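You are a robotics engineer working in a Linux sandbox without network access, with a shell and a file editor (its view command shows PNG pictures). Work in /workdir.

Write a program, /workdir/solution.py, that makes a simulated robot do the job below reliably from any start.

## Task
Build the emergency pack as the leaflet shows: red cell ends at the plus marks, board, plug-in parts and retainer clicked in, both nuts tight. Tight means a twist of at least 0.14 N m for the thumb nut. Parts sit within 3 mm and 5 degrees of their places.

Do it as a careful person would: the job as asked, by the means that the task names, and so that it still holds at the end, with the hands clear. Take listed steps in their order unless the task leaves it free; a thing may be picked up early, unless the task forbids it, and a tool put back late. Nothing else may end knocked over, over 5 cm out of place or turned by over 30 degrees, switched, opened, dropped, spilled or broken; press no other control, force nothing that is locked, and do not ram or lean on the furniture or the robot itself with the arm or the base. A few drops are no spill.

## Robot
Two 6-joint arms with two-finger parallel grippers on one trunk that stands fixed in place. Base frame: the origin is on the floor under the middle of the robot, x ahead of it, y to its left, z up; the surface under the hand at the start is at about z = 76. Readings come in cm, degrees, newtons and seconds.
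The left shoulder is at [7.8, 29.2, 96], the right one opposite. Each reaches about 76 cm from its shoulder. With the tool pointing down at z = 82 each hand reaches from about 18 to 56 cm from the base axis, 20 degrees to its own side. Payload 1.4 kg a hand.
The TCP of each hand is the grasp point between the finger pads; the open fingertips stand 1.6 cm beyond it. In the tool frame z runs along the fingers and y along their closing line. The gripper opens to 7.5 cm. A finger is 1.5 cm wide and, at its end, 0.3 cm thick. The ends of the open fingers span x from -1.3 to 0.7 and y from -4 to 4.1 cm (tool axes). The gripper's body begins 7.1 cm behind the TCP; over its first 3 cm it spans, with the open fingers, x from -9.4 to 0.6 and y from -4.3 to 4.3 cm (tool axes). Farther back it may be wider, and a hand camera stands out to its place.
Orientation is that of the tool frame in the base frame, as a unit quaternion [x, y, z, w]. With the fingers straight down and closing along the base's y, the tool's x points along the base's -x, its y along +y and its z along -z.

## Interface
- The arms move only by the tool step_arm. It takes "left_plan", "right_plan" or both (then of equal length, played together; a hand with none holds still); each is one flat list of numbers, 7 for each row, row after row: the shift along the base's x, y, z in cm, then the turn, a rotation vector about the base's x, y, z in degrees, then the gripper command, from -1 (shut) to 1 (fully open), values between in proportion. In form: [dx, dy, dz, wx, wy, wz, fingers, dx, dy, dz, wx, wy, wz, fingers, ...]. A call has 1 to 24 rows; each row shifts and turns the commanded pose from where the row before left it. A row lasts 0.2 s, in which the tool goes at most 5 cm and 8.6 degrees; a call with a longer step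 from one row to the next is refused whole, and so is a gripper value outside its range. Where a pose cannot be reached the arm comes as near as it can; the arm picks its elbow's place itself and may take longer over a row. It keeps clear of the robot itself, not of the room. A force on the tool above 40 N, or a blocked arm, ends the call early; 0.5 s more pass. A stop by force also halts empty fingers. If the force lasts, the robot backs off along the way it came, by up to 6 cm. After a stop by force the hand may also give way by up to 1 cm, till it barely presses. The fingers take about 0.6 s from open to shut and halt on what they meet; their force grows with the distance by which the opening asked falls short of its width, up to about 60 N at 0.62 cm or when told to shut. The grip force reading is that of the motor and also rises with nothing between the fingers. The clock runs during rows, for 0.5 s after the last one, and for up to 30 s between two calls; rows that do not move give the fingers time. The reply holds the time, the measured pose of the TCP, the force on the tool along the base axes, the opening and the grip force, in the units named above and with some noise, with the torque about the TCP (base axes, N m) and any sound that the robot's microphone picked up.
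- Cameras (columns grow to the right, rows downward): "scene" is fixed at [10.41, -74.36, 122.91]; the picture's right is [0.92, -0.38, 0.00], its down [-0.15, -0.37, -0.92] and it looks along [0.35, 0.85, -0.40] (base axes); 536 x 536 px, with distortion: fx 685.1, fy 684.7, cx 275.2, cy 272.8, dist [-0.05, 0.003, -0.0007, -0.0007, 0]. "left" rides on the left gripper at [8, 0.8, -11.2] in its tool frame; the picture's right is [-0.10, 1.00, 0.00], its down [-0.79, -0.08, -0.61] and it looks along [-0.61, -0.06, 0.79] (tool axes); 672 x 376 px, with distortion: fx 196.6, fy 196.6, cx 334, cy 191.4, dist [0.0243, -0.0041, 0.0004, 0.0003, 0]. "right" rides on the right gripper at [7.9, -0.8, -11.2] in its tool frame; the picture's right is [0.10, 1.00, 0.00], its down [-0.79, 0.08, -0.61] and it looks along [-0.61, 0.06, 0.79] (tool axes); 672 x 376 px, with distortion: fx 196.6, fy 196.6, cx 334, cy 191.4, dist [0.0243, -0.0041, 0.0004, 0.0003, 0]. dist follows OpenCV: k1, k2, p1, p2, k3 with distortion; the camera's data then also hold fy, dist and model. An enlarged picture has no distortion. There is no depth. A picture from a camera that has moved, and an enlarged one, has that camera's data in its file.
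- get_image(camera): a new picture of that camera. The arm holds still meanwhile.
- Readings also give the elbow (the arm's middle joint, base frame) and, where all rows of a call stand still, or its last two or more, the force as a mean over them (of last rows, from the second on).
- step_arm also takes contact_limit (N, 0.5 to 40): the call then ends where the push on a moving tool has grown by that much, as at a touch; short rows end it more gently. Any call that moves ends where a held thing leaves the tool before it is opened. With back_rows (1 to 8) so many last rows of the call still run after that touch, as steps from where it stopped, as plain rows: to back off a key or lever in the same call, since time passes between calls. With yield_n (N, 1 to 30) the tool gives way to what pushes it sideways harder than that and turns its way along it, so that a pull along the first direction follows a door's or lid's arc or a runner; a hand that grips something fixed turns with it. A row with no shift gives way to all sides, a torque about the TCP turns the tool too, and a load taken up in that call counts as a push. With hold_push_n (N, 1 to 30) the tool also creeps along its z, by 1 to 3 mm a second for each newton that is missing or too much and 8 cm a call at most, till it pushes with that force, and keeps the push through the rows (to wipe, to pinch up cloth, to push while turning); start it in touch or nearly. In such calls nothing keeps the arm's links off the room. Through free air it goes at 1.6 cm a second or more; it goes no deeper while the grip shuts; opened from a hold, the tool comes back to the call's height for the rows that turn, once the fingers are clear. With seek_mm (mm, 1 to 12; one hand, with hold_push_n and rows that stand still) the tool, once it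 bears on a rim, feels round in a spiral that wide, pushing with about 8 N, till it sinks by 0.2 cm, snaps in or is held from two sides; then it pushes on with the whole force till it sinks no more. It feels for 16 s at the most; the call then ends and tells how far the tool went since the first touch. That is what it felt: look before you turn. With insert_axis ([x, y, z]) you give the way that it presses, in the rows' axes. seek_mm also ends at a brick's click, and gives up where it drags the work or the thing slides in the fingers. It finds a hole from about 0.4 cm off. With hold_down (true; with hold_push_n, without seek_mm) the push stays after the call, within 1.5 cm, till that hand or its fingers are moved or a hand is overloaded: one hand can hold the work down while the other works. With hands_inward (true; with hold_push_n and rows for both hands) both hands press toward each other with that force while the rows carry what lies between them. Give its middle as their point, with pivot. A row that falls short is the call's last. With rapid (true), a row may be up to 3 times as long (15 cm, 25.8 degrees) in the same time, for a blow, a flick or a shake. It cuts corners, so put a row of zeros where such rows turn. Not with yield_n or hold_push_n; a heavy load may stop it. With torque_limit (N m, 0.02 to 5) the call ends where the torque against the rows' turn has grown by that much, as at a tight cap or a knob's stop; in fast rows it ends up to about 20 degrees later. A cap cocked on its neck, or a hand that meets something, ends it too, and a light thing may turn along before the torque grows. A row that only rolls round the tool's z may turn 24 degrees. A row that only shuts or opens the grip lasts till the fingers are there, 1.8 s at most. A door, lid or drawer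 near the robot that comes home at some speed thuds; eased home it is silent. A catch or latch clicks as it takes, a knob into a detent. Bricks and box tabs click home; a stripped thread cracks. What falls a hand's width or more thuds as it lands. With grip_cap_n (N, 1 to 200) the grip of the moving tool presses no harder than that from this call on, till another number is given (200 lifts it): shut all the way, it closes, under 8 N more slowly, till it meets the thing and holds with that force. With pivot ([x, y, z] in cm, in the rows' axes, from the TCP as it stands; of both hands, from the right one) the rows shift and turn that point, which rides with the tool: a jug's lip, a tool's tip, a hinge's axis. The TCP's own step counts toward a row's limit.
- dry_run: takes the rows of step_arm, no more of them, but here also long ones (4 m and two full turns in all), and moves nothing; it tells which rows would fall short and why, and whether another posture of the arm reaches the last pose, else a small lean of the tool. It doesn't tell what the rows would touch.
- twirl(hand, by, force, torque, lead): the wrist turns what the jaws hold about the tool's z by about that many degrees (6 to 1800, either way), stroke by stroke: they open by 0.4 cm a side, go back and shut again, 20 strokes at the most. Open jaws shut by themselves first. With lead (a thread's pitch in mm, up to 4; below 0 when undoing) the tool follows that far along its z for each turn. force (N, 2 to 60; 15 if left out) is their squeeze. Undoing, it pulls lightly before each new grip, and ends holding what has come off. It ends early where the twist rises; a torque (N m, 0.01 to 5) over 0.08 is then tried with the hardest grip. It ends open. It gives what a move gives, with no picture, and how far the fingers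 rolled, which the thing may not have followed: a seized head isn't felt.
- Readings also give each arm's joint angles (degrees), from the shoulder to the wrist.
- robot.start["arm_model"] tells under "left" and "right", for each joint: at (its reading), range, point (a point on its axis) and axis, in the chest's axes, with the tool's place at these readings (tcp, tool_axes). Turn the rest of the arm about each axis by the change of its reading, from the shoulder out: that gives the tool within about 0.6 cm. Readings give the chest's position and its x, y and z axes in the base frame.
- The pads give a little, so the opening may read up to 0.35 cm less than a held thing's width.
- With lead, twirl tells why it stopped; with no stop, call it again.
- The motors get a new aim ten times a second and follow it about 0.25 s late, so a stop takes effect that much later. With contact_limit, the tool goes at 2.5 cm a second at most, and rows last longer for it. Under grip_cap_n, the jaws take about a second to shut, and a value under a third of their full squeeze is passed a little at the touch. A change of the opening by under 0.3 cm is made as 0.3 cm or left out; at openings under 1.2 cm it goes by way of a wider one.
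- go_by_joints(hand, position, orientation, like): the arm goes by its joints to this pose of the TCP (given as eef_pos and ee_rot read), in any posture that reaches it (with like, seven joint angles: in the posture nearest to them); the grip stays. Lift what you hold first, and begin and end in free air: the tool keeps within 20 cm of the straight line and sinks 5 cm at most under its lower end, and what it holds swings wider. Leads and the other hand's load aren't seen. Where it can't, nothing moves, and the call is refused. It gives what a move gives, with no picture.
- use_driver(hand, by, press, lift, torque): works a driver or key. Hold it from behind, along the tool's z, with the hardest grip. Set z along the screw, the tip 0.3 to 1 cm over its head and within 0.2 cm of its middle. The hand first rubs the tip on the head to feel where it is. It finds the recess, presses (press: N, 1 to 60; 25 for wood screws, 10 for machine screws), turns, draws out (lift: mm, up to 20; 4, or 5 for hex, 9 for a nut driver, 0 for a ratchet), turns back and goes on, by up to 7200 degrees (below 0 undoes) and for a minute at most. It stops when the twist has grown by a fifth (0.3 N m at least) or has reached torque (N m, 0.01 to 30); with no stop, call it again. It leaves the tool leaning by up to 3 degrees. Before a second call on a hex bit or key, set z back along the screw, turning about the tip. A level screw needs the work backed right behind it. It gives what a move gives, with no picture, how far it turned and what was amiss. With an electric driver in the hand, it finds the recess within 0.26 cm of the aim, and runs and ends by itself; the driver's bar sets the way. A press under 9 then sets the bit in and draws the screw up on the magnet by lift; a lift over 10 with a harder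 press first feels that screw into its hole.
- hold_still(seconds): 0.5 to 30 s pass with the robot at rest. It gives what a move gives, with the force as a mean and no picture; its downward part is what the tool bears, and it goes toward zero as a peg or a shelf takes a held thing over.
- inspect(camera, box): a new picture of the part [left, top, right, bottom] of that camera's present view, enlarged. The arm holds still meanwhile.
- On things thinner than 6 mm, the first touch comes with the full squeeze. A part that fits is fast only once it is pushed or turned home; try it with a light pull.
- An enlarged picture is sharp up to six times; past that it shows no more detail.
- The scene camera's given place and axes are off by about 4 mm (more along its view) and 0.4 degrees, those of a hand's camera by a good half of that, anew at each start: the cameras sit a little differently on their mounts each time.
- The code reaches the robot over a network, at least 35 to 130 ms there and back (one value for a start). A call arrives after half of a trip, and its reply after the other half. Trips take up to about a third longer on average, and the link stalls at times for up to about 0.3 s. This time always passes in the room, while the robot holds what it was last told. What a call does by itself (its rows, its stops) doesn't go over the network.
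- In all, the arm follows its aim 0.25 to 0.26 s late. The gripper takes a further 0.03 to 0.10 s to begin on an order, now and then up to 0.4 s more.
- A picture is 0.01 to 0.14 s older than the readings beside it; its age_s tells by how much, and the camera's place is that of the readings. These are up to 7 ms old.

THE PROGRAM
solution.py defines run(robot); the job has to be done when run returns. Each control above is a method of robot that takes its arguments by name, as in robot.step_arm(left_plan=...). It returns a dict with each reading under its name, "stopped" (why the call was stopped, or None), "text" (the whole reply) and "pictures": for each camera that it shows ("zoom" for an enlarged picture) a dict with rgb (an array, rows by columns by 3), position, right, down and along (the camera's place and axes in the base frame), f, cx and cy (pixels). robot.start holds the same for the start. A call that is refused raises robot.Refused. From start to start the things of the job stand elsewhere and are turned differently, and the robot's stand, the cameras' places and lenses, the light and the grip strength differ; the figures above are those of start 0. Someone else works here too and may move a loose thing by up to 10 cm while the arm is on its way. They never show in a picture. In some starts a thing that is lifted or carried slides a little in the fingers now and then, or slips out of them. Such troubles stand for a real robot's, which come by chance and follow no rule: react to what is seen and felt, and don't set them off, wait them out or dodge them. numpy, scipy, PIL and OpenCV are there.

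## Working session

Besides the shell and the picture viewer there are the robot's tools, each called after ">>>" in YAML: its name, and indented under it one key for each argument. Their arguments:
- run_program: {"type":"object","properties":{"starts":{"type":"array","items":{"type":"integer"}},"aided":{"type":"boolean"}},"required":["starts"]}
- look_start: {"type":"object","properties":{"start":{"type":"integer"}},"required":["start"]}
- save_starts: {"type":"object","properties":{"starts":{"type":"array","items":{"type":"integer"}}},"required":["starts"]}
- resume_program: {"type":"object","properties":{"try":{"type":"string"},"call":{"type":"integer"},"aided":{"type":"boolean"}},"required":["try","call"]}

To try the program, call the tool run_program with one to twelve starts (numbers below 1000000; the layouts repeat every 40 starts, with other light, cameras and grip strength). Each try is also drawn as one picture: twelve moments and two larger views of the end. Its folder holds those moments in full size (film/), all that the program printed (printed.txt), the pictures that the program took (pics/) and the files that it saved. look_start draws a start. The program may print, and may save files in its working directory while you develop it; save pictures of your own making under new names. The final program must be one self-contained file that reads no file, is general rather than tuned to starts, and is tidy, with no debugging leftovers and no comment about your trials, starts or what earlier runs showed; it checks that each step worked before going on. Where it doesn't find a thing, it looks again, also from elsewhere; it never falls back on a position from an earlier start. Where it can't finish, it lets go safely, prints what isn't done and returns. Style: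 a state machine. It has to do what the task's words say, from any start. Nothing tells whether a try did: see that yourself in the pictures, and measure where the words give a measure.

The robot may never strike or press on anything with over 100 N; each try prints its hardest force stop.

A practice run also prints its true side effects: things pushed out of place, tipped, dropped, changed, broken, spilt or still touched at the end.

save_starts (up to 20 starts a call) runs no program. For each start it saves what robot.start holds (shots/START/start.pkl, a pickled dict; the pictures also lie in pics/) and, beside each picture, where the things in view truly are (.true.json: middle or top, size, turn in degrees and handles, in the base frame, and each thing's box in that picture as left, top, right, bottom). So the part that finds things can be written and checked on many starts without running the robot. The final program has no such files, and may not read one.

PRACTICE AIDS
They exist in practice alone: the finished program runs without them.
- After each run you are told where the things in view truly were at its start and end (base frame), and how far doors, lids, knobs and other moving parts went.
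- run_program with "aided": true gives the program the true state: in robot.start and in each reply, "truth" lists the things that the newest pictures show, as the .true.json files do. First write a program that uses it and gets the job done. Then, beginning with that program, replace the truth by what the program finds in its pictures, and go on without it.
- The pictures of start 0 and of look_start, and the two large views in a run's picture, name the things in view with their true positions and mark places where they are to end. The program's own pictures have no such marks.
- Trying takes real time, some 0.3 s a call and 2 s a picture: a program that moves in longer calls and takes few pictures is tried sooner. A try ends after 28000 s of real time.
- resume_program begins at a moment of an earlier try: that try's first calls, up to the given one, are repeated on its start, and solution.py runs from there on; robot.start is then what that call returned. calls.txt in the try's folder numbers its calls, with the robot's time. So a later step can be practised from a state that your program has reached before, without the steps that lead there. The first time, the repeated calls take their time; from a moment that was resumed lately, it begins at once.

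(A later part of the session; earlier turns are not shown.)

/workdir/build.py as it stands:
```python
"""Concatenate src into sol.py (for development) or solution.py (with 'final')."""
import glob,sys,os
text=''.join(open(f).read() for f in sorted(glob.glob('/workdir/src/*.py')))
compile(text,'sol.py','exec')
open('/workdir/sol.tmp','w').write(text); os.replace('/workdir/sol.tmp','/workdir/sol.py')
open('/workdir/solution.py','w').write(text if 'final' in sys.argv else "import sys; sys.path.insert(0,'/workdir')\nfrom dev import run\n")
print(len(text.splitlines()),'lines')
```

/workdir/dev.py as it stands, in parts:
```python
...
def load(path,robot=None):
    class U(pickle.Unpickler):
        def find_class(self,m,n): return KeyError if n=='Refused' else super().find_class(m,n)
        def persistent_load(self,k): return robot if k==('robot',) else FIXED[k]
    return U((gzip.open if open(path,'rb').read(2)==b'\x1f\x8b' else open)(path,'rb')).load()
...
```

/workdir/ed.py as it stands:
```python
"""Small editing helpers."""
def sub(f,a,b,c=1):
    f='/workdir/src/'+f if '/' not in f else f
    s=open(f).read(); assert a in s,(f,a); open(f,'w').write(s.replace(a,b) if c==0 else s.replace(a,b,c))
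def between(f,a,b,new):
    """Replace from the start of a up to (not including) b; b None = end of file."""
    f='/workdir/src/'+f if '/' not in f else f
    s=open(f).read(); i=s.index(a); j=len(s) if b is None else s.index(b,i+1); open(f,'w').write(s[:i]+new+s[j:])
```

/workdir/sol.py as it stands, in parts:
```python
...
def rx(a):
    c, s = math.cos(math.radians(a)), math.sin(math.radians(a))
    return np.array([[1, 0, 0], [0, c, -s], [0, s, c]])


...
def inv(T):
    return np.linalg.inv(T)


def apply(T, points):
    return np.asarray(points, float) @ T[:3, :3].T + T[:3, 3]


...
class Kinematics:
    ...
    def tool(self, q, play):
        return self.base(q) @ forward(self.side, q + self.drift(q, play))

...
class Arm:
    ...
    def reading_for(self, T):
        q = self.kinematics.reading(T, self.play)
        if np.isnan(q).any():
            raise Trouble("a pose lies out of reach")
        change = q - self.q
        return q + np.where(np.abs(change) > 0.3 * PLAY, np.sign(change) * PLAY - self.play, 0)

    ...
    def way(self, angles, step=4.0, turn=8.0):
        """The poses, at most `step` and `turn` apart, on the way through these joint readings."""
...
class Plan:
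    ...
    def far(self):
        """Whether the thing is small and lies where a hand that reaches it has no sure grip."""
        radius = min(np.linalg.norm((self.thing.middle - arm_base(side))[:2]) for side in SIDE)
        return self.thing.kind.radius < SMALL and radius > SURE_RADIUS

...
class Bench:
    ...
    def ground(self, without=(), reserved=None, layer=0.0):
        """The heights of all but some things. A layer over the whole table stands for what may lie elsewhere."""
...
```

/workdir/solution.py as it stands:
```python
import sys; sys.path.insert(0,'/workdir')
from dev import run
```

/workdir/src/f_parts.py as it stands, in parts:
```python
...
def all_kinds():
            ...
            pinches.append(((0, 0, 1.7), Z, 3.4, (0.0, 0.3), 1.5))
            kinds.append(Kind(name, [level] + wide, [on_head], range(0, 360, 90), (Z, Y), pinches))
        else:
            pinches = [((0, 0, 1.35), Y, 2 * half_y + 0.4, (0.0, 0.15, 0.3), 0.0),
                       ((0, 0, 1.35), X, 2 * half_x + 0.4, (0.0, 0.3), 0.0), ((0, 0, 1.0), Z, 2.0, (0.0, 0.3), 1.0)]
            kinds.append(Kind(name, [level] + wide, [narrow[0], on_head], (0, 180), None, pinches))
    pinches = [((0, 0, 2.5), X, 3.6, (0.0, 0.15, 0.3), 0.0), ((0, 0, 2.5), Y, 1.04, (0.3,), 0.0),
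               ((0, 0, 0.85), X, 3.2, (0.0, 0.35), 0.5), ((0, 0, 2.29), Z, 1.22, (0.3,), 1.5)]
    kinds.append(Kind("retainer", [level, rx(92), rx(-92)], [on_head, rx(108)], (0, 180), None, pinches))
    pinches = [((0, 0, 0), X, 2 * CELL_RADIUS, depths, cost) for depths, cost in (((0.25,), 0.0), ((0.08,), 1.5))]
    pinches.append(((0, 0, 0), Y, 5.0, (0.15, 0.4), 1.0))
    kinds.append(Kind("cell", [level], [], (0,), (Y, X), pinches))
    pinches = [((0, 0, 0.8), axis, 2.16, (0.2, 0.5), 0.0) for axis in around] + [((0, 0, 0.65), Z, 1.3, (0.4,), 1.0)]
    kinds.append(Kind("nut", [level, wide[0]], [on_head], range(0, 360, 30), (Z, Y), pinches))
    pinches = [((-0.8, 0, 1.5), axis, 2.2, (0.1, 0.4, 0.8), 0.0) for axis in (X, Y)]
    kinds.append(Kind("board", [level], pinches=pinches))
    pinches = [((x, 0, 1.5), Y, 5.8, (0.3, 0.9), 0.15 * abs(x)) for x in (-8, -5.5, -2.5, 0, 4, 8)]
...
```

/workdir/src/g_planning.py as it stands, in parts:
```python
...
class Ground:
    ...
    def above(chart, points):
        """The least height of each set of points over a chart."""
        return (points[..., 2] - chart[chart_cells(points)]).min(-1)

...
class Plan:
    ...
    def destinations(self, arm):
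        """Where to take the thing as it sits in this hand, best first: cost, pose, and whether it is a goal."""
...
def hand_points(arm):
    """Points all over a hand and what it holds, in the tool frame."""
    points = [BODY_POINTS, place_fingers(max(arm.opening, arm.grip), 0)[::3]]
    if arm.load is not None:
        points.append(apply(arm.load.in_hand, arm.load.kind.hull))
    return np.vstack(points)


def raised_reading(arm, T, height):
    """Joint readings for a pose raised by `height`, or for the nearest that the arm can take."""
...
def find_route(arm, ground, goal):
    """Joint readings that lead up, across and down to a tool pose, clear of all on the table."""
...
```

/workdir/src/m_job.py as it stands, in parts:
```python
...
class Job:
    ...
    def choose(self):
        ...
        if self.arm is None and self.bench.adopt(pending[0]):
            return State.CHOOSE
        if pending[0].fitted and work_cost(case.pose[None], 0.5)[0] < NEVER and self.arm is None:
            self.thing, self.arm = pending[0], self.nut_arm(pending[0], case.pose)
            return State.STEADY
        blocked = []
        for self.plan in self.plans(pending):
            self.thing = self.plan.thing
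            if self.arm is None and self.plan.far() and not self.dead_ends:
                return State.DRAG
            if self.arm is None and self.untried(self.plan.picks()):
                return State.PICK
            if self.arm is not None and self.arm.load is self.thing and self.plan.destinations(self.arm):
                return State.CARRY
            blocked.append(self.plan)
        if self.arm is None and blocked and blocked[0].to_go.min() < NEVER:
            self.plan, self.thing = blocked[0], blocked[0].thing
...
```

```bash
cd /workdir; for s in 14 48 57 46 55 91; do echo == $s; grep "TRIAL\|RAKE\|no pick" runs/035_start$s/log.txt | cut -c1-110; done; grep -A8 "^RAKE " runs/035_start{14,48}/log.txt -h | cut -c1-130
```

```text
== 14
RAKE fuse [75.96 37.85 76.5 ] err [-0.44  0.55 -0.  ] (true yaw 68.0 tilt 90)
RAKED fuse [68.17 37.62 76.5 ] err [-0.13  0.42  0.  ] (true yaw 66.0 tilt 90)
TRIAL A z -0.16 mine 91.8 held 91 76.9 -> 90
TRIAL B trouble the left arm was stopped in row 5 (left hand): the held thing left the tool; the commanded pos
TRIAL C z -0.20 mine 89.5 held 89 76.9 -> 108
TRIAL D z -0.08 mine 94.0 held 94 77.0 -> 108
TRIAL E z -0.22 mine 91.3 held 91 76.9 -> 90
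TRIAL A z -0.04 mine 92.1 held 91 77.0 -> 90
TRIAL B z 0.14 mine 92.0 held 91 77.2 -> 90
TRIAL C z -0.14 mine 89.8 held 89 76.9 -> 108
TRIAL D z -0.16 mine 93.5 held 93 76.9 -> 108
TRIAL E z -0.20 mine 91.6 held 91 76.9 -> 90
== 48
RAKE button [73.15 27.83 76.55] err [-0.25 -0.87  0.05] (true yaw -87.0 tilt 90)
RAKED button [64.93 27.37 76.55] err [-0.17 -0.83 -0.05] (true yaw -176.0 tilt 90)
no pick
== 57
TRIAL A z 0.01 mine 91.7 held 93 77.0 -> 90
TRIAL B z 0.19 mine 92.5 held 91 77.2 -> 90
TRIAL C z -0.09 mine 90.0 held 89 76.9 -> 90
TRIAL D z -0.09 mine 93.9 held 93 76.9 -> 108
TRIAL E z -0.04 mine 91.8 held 92 76.9 -> 90
TRIAL A z 0.02 mine 92.0 held 91 76.9 -> 90
TRIAL B z 0.12 mine 92.2 held 91 77.1 -> 90
TRIAL C z 0.01 mine 89.9 held 89 76.9 -> 108
TRIAL D z -0.01 mine 94.0 held 94 76.9 -> 108
TRIAL E z -0.12 mine 91.3 held 91 76.9 -> 90
== 46
no pick
== 55
TRIAL A z 0.14 mine 91.7 held 94 77.0 -> 108
TRIAL B z 0.11 mine 91.8 held 92 76.9 -> 90
TRIAL C z 0.05 mine 89.6 held 89 76.9 -> 90
TRIAL D z 0.06 mine 93.8 held 94 77.0 -> 108
TRIAL E z -0.01 mine 90.2 held 90 76.9 -> 90
TRIAL A z 0.05 mine 91.4 held 91 76.9 -> 90
TRIAL B z 0.06 mine 92.2 held 92 77.0 -> 90
TRIAL C z 0.08 mine 89.8 held 89 77.0 -> 90
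TRIAL D z 0.13 mine 94.0 held 94 77.0 -> 108
TRIAL E z 0.04 mine 90.8 held 91 76.9 -> 90
== 91
TRIAL A z -0.22 mine 91.6 held 91 76.9 -> 90
TRIAL B z 0.12 mine 92.0 held 91 77.3 -> 90
TRIAL C z -0.24 mine 89.6 held 89 76.9 -> 108
TRIAL D z -0.22 mine 91.6 held 93 76.9 -> 108
TRIAL E z -0.37 mine 90.8 held 90 76.9 -> 90
TRIAL A z -0.22 mine 92.3 held 91 76.9 -> 90
TRIAL B z 0.09 mine 91.8 held 90 77.3 -> 90
TRIAL C z -0.24 mine 90.1 held 88 76.9 -> 108
TRIAL D z -0.28 mine 93.6 held 93 76.9 -> 108
TRIAL E z -0.11 mine 93.7 held 95 77.0 -> 108
RAKE fuse [75.96 37.85 76.5 ] err [-0.44  0.55 -0.  ] (true yaw 68.0 tilt 90)
[259] t=332 DRAG
    31 fuse s0.81 moved [ 0.27  0.02 -0.14] [0.1 0.4 0.5]
   descend 1.45:-4 1.18:-1 0.93:-1 0.85:-0 0.83:-1 0.74:2 0.68:2 0.73:1 0.74:-0 0.67:1 0.62:1 0.55:4 0.87:-3
  TROUBLE there is no way to go on with the fuse
[280] t=364 CHOOSE
[280] t=364 LOCATE
  examine [68.23 37.86 76.37] ['fuse']
    view 32 fuse 0.88 s0.85 a0.83 d0 | fuse 0.88 s0.85 a0.83 d0 | fuse 0.52 s0.50 a0.70 d178 | fuse 0.47 s0.46 a0.72 d90
--
RAKE button [73.15 27.83 76.55] err [-0.25 -0.87  0.05] (true yaw -87.0 tilt 90)
[326] t=416 DRAG
      spin -0.0 up 0.00 yaw -58.3
    29 button s0.86 moved [-0.08 -0.16 -0.19] [-0.2  0.  -0.4]
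   descend 1.25:2 1.04:1 0.78:1 0.64:1 0.50:1 0.31:-0 0.25:0 0.17:2 0.15:2 0.05:4 0.30:-2
  TROUBLE there is no way to go on with the button
[344] t=450 CHOOSE
[344] t=450 LOCATE
  examine [65.07 27.67 76.35] ['button']
```

```bash
cd /workdir && cat > tmp/e.py <<'EOF'
from ed import *
sub('f_parts.py','rx(92), rx(-92)','rx(91.5), rx(-91.5)')
sub('m_job.py','self.plan.far() and not self.dead_ends:','self.plan.far() and self.dead_ends < 3:')
EOF
PYTHONPATH=. python3 tmp/e.py && python3 build.py && echo "{'limit':9000}" > cfg.txt; cat > tmp/r4.py <<'EOF'
from dev import *
out=[]
for f in sorted(glob.glob('runs/034_start[459]*/st/*_CARRY.pkl'))[::3]:
    job=load(f)[0]; a=job.arm
    try:
        D=job.plan.destinations(a); pl=D[0][1]; tool=pl@inv(a.load.in_hand); g=job.bench.ground(); h=max(3 if D[0][2] else 2,0.6-g.above(g.wide,apply(tool,hand_points(a))))
        goal=a.kinematics.tool(raised_reading(a,tool,h),a.play); t=time.time()
        route=next(find_route(a,job.bench.ground(layer=4.2),goal))
    except Exception as e: print(f,repr(e)); continue
    P=np.array([apply(T@a.load.in_hand,a.load.kind.centre) for T in a.way(route+[a.reading_for(goal)],3,6)])+(a.pose-a.read)[:3,3]
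    out.append((P[:,2].max()-76,P[:,2].mean()-76,len(P),P[:,0].min(),np.abs(P[:,1]).max(),time.time()-t))
out=np.array(out); print(len(out)); print(np.percentile(out,[5,25,50,75,95],axis=0)); print('time-weighted mean height',out[:,1]@out[:,2]/out[:,2].sum())
EOF
./py tmp/r4.py
```

```text
3110 lines
runs/034_start43/st/2268_CARRY.pkl StopIteration()
runs/034_start55/st/1236_CARRY.pkl StopIteration()
93
[[ 6.18  5.55  9.   27.63  5.78  0.04]
 [ 6.75  6.19 14.   31.91 18.28  0.05]
 [ 7.5   6.58 23.   35.91 28.37  0.06]
 [ 8.25  7.24 30.   38.98 39.21  0.14]
 [11.64  8.97 40.   45.17 44.67  0.3 ]]
time-weighted mean height 6.979001470149741
```

```bash
cd /workdir && cat cfg.txt && wc -l src/*.py && cat build.py && cat dev.py && ls runs | tail -5
```

```text
{'limit':9000}
   172 src/a_geometry.py
   149 src/b_shapes.py
   136 src/c_models.py
   305 src/d_vision.py
   228 src/e_arm.py
   214 src/f_parts.py
   291 src/g_planning.py
   115 src/h_calibration.py
   314 src/i_colours.py
   185 src/j_bench.py
   211 src/k_robot.py
   416 src/l_handling.py
   374 src/m_job.py
  3110 total
"""Concatenate src into sol.py (for development) or solution.py (with 'final')."""
import glob,sys,os
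text=''.join(open(f).read() for f in sorted(glob.glob('/workdir/src/*.py')))
compile(text,'sol.py','exec')
open('/workdir/sol.tmp','w').write(text); os.replace('/workdir/sol.tmp','/workdir/sol.py')
open('/workdir/solution.py','w').write(text if 'final' in sys.argv else "import sys; sys.path.insert(0,'/workdir')\nfrom dev import run\n")
print(len(text.splitlines()),'lines')
"""Development harness: logs, overlays and resumable state round the real program."""
import gzip,sys,os,pickle,time,traceback,glob
os.environ.setdefault('OPENBLAS_NUM_THREADS','1')
import numpy as np, cv2, sol, devlib
cv2.setNumThreads(1)
from sol import *
np.set_printoptions(precision=2,suppress=True,linewidth=220)
LOG=[None]; N=[0]; ROBOT=[None]
NAME={'pack case':'case','pack cover':'cover','control board':'board','battery cell':'cell','thumb nut':'nut','cell rest':'rest','kitting block':'block','leaflet':'leaflet','fuse carrier':'fuse','current selector':'selector','test button':'button','lamp terminal':'lamp','mains terminal':'mains','cell retainer':'retainer'}
Refused=KeyError
def log(*a):
    if LOG[0] is None: return print(*a)
    print(*a,file=LOG[0],flush=True)
class Proxy:
    def __init__(self,robot): self._r=robot; self.calls=0; self.t=robot.start.get('t',0); self.truth={}; self.start=robot.start; self.Refused=robot.Refused
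    def __getattr__(self,k):
        f=getattr(self._r,k)
        def call(**kw):
            self.calls+=1
            try: r=f(**kw)
            except self.Refused as e: log('   REFUSED',k,e); raise
            self.t=r.get('t',self.t)
            for t in r.get('truth',[]):
                n=NAME.get(t['name'],'other'); L=self.truth.setdefault(n,[]); L[:]=[u for u in L if n in('cell','nut') and np.linalg.norm(np.subtract(u['centre'],t['centre']))>1][-4:]+[t]
            if k=='dry_run':
                if any('fall short' in x for x in r): log('   dry:',[v for x,v in r.items() if 'fall short' in x][0][:150])
            elif k not in('inspect','get_image'):
                ex=[l for l in r['text'].split('\n') if l and not l.startswith(('t:','left_','right_','chest','left joints','right joints','truth','stops so far'))]
                opts={a:b for a,b in kw.items() if not a.endswith('_plan') and a!='seconds'}
                if ex or opts or r.get('stopped'):
                    s=kw.get('hand') or ('left' if 'left_plan' in kw else 'right')
                    log(f'   #{self.calls} {k} {opts} F',r[s+'_force'],'g',r[s+'_grip_force'],'M',r[s+'_ft_torque'][2],'o',r[s+'_opening'],'z',r[s+'_eef_pos'][2],'|',r.get('stopped') or '','|',' '.join(ex)[:400])
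            return r
        return call
def _get(self):
    d=dict(self.__dict__); d.pop('smooth'); return d
def _set(self,d):
    self.__dict__.update(d); self.smooth=cv2.GaussianBlur(self.rgb.astype(np.float32),(0,0),0.8)
View.__getstate__=_get; View.__setstate__=_set
FIXED={**{('kind',k):v for k,v in KINDS.items()},**{('shape',k):v for k,v in SHAPES.items()}}; IDS={id(v):k for k,v in FIXED.items()}
def save(obj,path):
    class P(pickle.Pickler):
        def persistent_id(self,o): return ('robot',) if isinstance(o,Proxy) else IDS.get(id(o))
    with gzip.open(path,'wb',compresslevel=1) as f: P(f).dump(obj)
def load(path,robot=None):
    class U(pickle.Unpickler):
        def find_class(self,m,n): return KeyError if n=='Refused' else super().find_class(m,n)
        def persistent_load(self,k): return robot if k==('robot',) else FIXED[k]
    return U((gzip.open if open(path,'rb').read(2)==b'\x1f\x8b' else open)(path,'rb')).load()
def draw(view,items,tag):
    N[0]+=1; name=f'dbg/{N[0]:03d}_{tag}'.replace(' ','')
    cv2.imwrite(name+'.jpg',devlib.overlay(vars(sol),view,items,1,f'{N[0]} {tag}')); save((view,items),name+'.pkl'); return N[0]
def vs_truth(name,middle):
    L=ROBOT[0].truth.get(name.split()[0]) if ROBOT[0] else None
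    if not L: return ''
    t=min(L,key=lambda t:np.linalg.norm(middle-t['centre'])); return f"err {middle-t['centre']} (true yaw {t['yaw']} tilt {t['tilt']})"
def wrap_method(cls,name):
    def deco(hook):
        f=getattr(cls,name); setattr(cls,name,lambda *a,**k: hook(f,*a,**k))
    return deco
exec(open('/workdir/hooks.py').read())
def upgrade(job,r):
    """Give an old pickled state the attributes that were added since."""
    class S: start=pickle.load(open('/workdir/shots/0/start.pkl','rb')); Refused=KeyError
    new=Job(S)
    for a,b in [(job,new),(job.worker,new.worker),(job.bench,new.bench),*zip(job.worker.arms,new.worker.arms),*zip(job.bench.things.values(),new.bench.things.values())]:
        for k,v in vars(b).items(): a.__dict__.setdefault(k,v)
    job.worker.__dict__.pop('refused',None)
def run(robot):
    os.makedirs('dbg',exist_ok=True); os.makedirs('st',exist_ok=True); LOG[0]=open('log.txt','w'); r=ROBOT[0]=Proxy(robot); t0=time.time()
    cfg=eval(open('/workdir/cfg.txt').read())
    if robot.start.get('t',1)>0:
        job,r.calls,r.t,r.truth=load(cfg['resume'],r); log('resumed',cfg['resume'],job.state); upgrade(job,r)
    else: job=Job(r)
    if 'hook' in cfg: exec(open(cfg['hook']).read(),{**globals(),'job':job,'r':r})
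    try:
        while job.state is not None:
            name=job.state.name; th=getattr(job,'thing',None)
            log(f'[{r.calls}] t={r.t:.0f} cpu={time.process_time():.0f} {name} {th.name if th else ""}')
            if not os.path.exists(f'st/{r.calls:04d}_{name}.pkl'): save((job,r.calls,r.t,r.truth),f'st/{r.calls:04d}_{name}.pkl')
            if name in cfg.get('stop',()) or (th and f'{name} {th.name}' in cfg.get('stop',())) or time.time()-t0>cfg.get('limit',1e9): break
            job.step()
    except Exception:
        log(traceback.format_exc()); print(traceback.format_exc()[-600:])
    log(f'END calls {r.calls} t={r.t:.0f} cpu={time.process_time():.0f} real={time.time()-t0:.0f}')
035_start46
035_start48
035_start55
035_start57
035_start91
```

```bash
cd /workdir && cat src/m_job.py
```

```text
# ------------------------------------------------------------ state machine

class State(enum.Enum):
    SURVEY = enum.auto()         # look the table over
    CALIBRATE = enum.auto()      # find the arms' errors
    LOCATE = enum.auto()         # find the things whose places are not known
    CHOOSE = enum.auto()         # decide what to move next, and how
    PICK = enum.auto()
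    DRAG = enum.auto()           # a thing that lies too far or too near to be picked up
    CARRY = enum.auto()
    SET_DOWN = enum.auto()       # on the table: out of the way, or for another grip
    STEADY = enum.auto()         # the other hand holds the pack down for a nut
    INSERT = enum.auto()
    PRESS = enum.auto()          # a part that stands in its seat but has not clicked
    THREAD = enum.auto()         # start a nut on its stud
    SCREW = enum.auto()          # one stroke of the wrist
    CHECK = enum.auto()          # look at the part just fitted
    RECOVER = enum.auto()        # get the hands out of a step that failed
    LAY_DOWN = enum.auto()       # a held thing with which there is no way on
    GIVE_UP = enum.auto()
    FINISH = enum.auto()


LEAFLET_STEPS = [["board"], ["selector", "fuse"], ["mains", "lamp", "button"], ["cell 1"], ["cell 2"], ["cell 3"],
                 ["retainer"], ["cover"], ["nut 1"], ["nut 2"]]
SEARCH_ORDER = ["cover", "case", "board", "block", "rest", "cell 1", "cell 2", "cell 3", "nut 1", "nut 2", "selector",
                "button", "mains", "fuse", "retainer", "lamp"]
GOAL_LEAN = {"nut": 2.0, "cover": 30.0, "cell": 30.0}

MOST_TROUBLES, MOST_FUMBLES, MOST_MOVES, MOST_DEAD_ENDS, MOST_STROKES = 40, 4, 90, 5, 45


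class Job:
    """The state machine: each state is a method, which gives the next state."""

    def __init__(self, robot):
        self.worker = Fitter(robot)
        self.bench = self.worker.bench
        self.state = State.SURVEY
        self.views = []              # pictures of the table as it is now
        self.searches = 0            # rounds of the present search
        self.thing = self.plan = self.arm = self.place = None
        self.regrip = False          # whether the held thing has to be put down
        self.tried_grips = []        # tool poses of the picks since the last part was fitted
        self.attempts = 0            # at the present seat
        self.fumbles = 0             # troubles since the last pick
        self.twists, self.strokes = [], 0        # at the present nut
        self.troubles, self.moves, self.dead_ends = [], 0, 0

    def step(self):
        try:
            self.state = getattr(self, self.state.name.lower())()
        except Trouble as trouble:
            self.troubles.append(str(trouble))
            self.fumbles += 1
            self.regrip = self.regrip or isinstance(trouble, BadGrip)
            self.state = State.RECOVER if len(self.troubles) < MOST_TROUBLES else State.GIVE_UP

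    def survey(self):
        for arm in self.worker.arms:
            self.worker.seat_camera(arm)
        for scatter in (0, 1, 1):
            self.views += self.worker.survey(scatter)
            if self.worker.find_marks(self.views) and self.bench.map_out(top_view(self.views, TABLE_Z)):
                return State.CALIBRATE
        self.troubles.append("the case, the cover or the leaflet was not found")
        return State.FINISH

    def calibrate(self):
        shown, calibration = {}, self.worker.calibration
        for arm in reversed(self.worker.arms):
            shown.update(self.worker.calibrate(arm))
        for view in dict.fromkeys([view for view, _ in calibration.sightings] + self.views):
            self.worker.sight_marks(view)
        for view in self.views:
            view.camera = calibration.camera(view.posture)
        self.bench.leaflet_doubt = 0.7
        if not self.bench.map_out(top_view(self.views, TABLE_Z)):
            self.views = []
            return State.SURVEY
        for name in MARKS:
            if not shown.get(name):
                self.bench.things[name].lose()
        self.worker.calibrated = True
        return State.LOCATE

    def locate(self):
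        """One round of the search: near where a thing was, else all over the table, at last also on other things."""
        lost = sorted(self.bench.lost(), key=lambda thing: SEARCH_ORDER.index(thing.name))
        if not lost or self.searches == 4:
            for thing in lost:
                thing.missing = True
            self.views, self.searches = [], 0
            return State.CHOOSE
        self.searches += 1
        if self.searches > 1:
            self.views = self.views[-30:] + self.worker.survey(1.0)
        tops = self.bench.top_views(self.views) if self.views else None
        for thing in lost:
            if thing.pose is None and thing.last is not None and self.searches < 4:
                self.worker.search_near(thing)
            if thing.pose is None and tops:
                self.worker.search(thing, tops, self.searches > 2)
        return State.LOCATE

    def choose(self):
        if self.bench.lost():
            return State.LOCATE
        steps = [[self.bench.things[name] for name in step] for step in LEAFLET_STEPS]
        step = next((step for step in steps if not all(thing.done for thing in step)), None)
        if step is None:
            return State.FINISH
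        self.moves += 1
        if self.moves > MOST_MOVES or self.dead_ends > MOST_DEAD_ENDS:
            return State.GIVE_UP
        case, pending = self.bench.case, [thing for thing in step if not thing.done]
        self.arm = next((arm for arm in self.worker.arms if arm.load is not None), None)
        if case.missing:
            return self.dead_end([case])
        if self.arm is not None and self.fumbles > MOST_FUMBLES:
            return State.LAY_DOWN
        if case.in_hand is None:
            self.bench.level_case()
        if self.arm is None and self.bench.adopt(pending[0]):
            return State.CHOOSE
        if pending[0].fitted and work_cost(case.pose[None], 0.5)[0] < NEVER and self.arm is None:
            self.thing, self.arm = pending[0], self.nut_arm(pending[0], case.pose)
            return State.STEADY
        blocked = []
        for self.plan in self.plans(pending):
            self.thing = self.plan.thing
            if self.arm is None and self.plan.far() and self.dead_ends < 3:
                return State.DRAG
            if self.arm is None and self.untried(self.plan.picks()):
                return State.PICK
            if self.arm is not None and self.arm.load is self.thing and self.plan.destinations(self.arm):
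                return State.CARRY
            blocked.append(self.plan)
        if self.arm is None and blocked and blocked[0].to_go.min() < NEVER:
            self.plan, self.thing = blocked[0], blocked[0].thing
            return State.DRAG
        return self.dead_end(pending)

    def dead_end(self, things):
        """Forget what is known of some things with which there is no way on, and look for them anew."""
        self.troubles.append(f"there is no way to go on with the {things[0].name}")
        self.dead_ends += 1
        self.tried_grips = self.tried_grips if self.dead_ends % 2 else []
        for thing in things:
            if thing.pose is not None and not thing.held:
                thing.lose()
        for thing in self.bench.things.values():
            thing.missing = False
        return State.CHOOSE if self.arm is None else State.LAY_DOWN

    def nut_arm(self, nut, site):
        return self.worker.arms[int(nut.home[1, 3] < site[1, 3])]

    def plans(self, parts):
        """Plans for the next move, the most useful first."""
        bench, case = self.bench, self.bench.case
        loose, site = bench.loose(), case.pose
        if case.in_hand is not None or work_cost(case.pose[None], 0.5)[0] >= NEVER:
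            site = find_workplace(case, bench.ground(bench.family(case) + loose), loose)
            if site is None:
                return
            parts = [case]
        in_the_way = [thing for thing in loose if distance_from_case(site[None], thing)[0] < CASE_ROOM]
        if parts == [case] and in_the_way:
            parts = []
            yield from (self.plan_for(thing, None, site) for thing in in_the_way if self.arm is None)
        for part in parts:
            if self.arm is None:
                self.swap_twins(part, loose, site)
            if not part.missing and (self.arm is None or self.arm.load is part and not self.regrip):
                yield self.plan_for(part, part, site)
        if self.arm is not None:
            yield self.plan_for(self.arm.load, None, site)
            return
        for thing in bench.neighbours([part for part in parts or in_the_way if not part.missing], loose):
            yield self.plan_for(thing, None, site)

    def plan_for(self, thing, part, site):
        """A plan to bring a thing where this part belongs, or with no part out of the way of the case's site."""
        bench, arms = self.bench, self.worker.arms
        reserved = None if thing is bench.case else apply(site, rectangle(-15.5, 15.5, -4.4, 4.4, 0))
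        plan = Plan(thing, bench.assembly(thing), arms, bench.ground(bench.family(thing), reserved))
        if part is bench.case:
            plan.aim_at([site], 45.0, arms)
        elif part is not None:
            name = part.kind.name
            plan.aim_at([pose(CELL_DROP * (name == "cell") * Z) @ part.home @ turn for turn in part.kind.turns],
                        GOAL_LEAN.get(name, 20.0), [self.nut_arm(part, site)] if name == "nut" else arms)
        return plan

    def swap_twins(self, part, loose, site):
        """Of the loose things of a part's kind, let the handiest one stand for it."""
        twins = [thing for thing in loose if thing.kind is part.kind]
        if twins and twins != [part]:
            part.swap(min(twins, key=lambda twin: min(
                (cost for cost, *_ in self.untried(self.plan_for(twin, part, site).picks())), default=NEVER)))

    def untried(self, picks):
        """The best few of some picks that are unlike each other and unlike those tried before."""
        chosen = []
        for pick in picks[:400]:
            earlier = self.tried_grips + [(arm, tool) for _, arm, tool, _ in chosen]
            if len(chosen) < 5 and not any(arm is pick[1] and alike(tool, pick[2], 0.8, 9) for arm, tool in earlier):
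                chosen.append(pick)
        return chosen

    def grasp_of(self, tool):
        return inv(self.thing.kind.squared(self.thing.pose)) @ tool

    def pick(self):
        for _, self.arm, tool, width in self.untried(self.plan.picks()):
            self.tried_grips.append((self.arm, tool))
            if self.worker.pick(self.arm, self.thing, self.grasp_of(tool), width):
                self.attempts = self.fumbles = 0
                return State.CARRY
        return State.DRAG

    def drag(self):
        thing, shift = self.thing, self.plan.handy_shift()
        small = thing.kind.radius < SMALL
        ways = [] if shift is None else self.plan.rakes(shift) if small else self.plan.drags(self.bench.ground(), shift)
        for _, arm, tool, width in self.untried(ways):
            self.tried_grips.append((arm, tool))
            if (self.worker.rake(arm, thing, tool, shift) if small
                    else self.worker.drag(arm, thing, self.grasp_of(tool), width, shift)):
                self.tried_grips = []
                break
        self.arm = None
        return self.dead_end([self.thing])

    def carry(self):
        arm, thing = self.arm, self.thing
        for _, place, final in self.plan.destinations(arm)[:12]:
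            if final and thing.host is not None:
                if self.worker.reach_seat(arm, place):
                    self.place = pose(rotation=(inv(thing.home) @ place)[:3, :3])
                    return State.STEADY if thing.kind.name == "nut" and not self.worker.together else State.INSERT
                continue
            if self.worker.together:
                self.worker.draw_back(self.worker.other(arm))
            if self.worker.hover(arm, place @ inv(thing.in_hand), 2.0):
                self.place = place
                return State.SET_DOWN
        raise BadGrip(f"there is no way to take the {thing.name} on")

    def set_down(self):
        self.worker.set_down(self.arm, self.place)
        self.regrip = False
        return State.CHOOSE

    def steady(self):
        self.worker.steady(self.worker.other(self.arm), self.thing)
        return State.SCREW if self.thing.fitted else State.INSERT

    def insert(self):
        arm, thing = self.arm, self.thing
        offsets = feelers(thing.kind)
        if self.attempts == len(offsets):
            raise BadGrip(f"the {thing.name} does not go in")
        self.attempts, clicks = self.attempts + 1, arm.clicks
        left = self.worker.enter(arm, offsets[self.attempts - 1] @ self.place)
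        thing.fast = arm.clicks > clicks and thing.kind.name in CLICKING
        if thing.kind.name == "nut":
            return State.THREAD
        if left > SEATED and not thing.fast:
            self.worker.rise(arm, OVERVIEW.get(thing.kind.name, 3.0) - left)
            return State.CARRY
        self.leave_in_seat()
        self.worker.rise(arm, 3.0)
        return State.CHECK

    def leave_in_seat(self):
        self.worker.let_go(self.arm)
        self.thing.seat, self.thing.fitted = self.thing.seat @ self.place, True
        self.attempts, self.dead_ends, self.tried_grips = 0, 0, []

    def check(self):
        thing = self.thing
        T = self.worker.find_in_seat(self.arm, thing)
        off = NEVER if T is None else np.linalg.norm(apply(T, thing.kind.centre) - thing.middle)
        if thing.kind.name == "nut":
            thing.fast = T is None or off < SEATED
        elif not thing.fast and (off > SEATED or thing.kind.turn_between(T, thing.pose) > 4.5):
            thing.unfit()
            raise Trouble(f"the {thing.name} is not in its seat")
        return State.PRESS if thing.kind.name in CLICKING and not thing.fast and self.attempts < 2 else State.CHOOSE

    def press(self):
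        self.attempts, clicks = self.attempts + 1, [arm.clicks for arm in self.worker.arms]
        self.arm = self.worker.press(self.thing)
        self.thing.fast = clicks != [arm.clicks for arm in self.worker.arms]
        return State.CHECK

    def thread(self):
        self.twists, self.strokes, caught = [], 0, True
        try:
            caught = self.worker.start_thread(self.arm, self.thing)
        finally:
            if caught:
                self.leave_in_seat()
        if not caught:
            self.worker.rise(self.arm, 2.0)
        return State.SCREW if caught else State.CARRY

    def screw(self):
        self.strokes += 1
        if self.strokes > MOST_STROKES:
            self.troubles.append(f"the {self.thing.name} does not get tight")
            return State.GIVE_UP
        self.thing.fast = self.worker.stroke(self.arm, self.thing, self.twists)
        if not self.thing.fast:
            return State.SCREW
        for arm in (self.arm, self.worker.other(self.arm)):
            self.worker.draw_back(arm)
        return State.CHECK

    def recover(self):
        for arm in self.worker.arms:
            arm.rest()
            if arm.load is not None and arm.opening < arm.load_width - 0.4:
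                arm.load.lose(arm.pose[:3, 3])
                arm.load, self.regrip = None, False
            if arm.load is None and arm.grip < SHUT < arm.opening:
                arm.fingers(min(arm.opening + 0.7, FULL_OPENING))
            self.worker.draw_back(arm)
        return State.CHOOSE if self.worker.calibrated else State.SURVEY

    def lay_down(self):
        arm, thing = self.arm, self.arm.load
        with contextlib.suppress(Trouble):
            places = self.plan_for(thing, None, np.eye(4)).destinations(arm)[:12]
            any(self.worker.hover(arm, place @ inv(thing.in_hand), 2.0) for _, place, _ in places)
        with contextlib.suppress(Trouble):
            arm.descend(shifted(arm.pose, (TABLE_Z - arm.pose[2, 3]) * Z))
        self.worker.let_go(arm)
        thing.lose()
        self.worker.rise(arm, 3.0)
        self.regrip = False
        return State.CHOOSE

    def give_up(self):
        for self.arm in self.worker.arms:
            if self.arm.load is not None:
                with contextlib.suppress(Trouble):
                    self.lay_down()
        return State.FINISH

    def finish(self):
        for move in (self.worker.draw_back, self.worker.park):
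            for arm in self.worker.arms:
                with contextlib.suppress(Trouble):
                    move(arm)
        parts = [self.bench.things[name] for step in LEAFLET_STEPS for name in step]
        undone = [part.name for part in parts if not part.done]
        unheard = [part.name for part in parts if part.done and part.kind.name in CLICKING and not part.fast]
        if undone:
            print(f"Not done: {', '.join(undone)}. The last trouble: {(self.troubles or ['too many moves'])[-1]}.")
        if unheard:
            print(f"Pressed into the seat, but not heard to click: {', '.join(unheard)}.")
        if not undone and not unheard:
            print("The pack is built.")


def run(robot):
    job = Job(robot)
    while job.state is not None:
        job.step()
```

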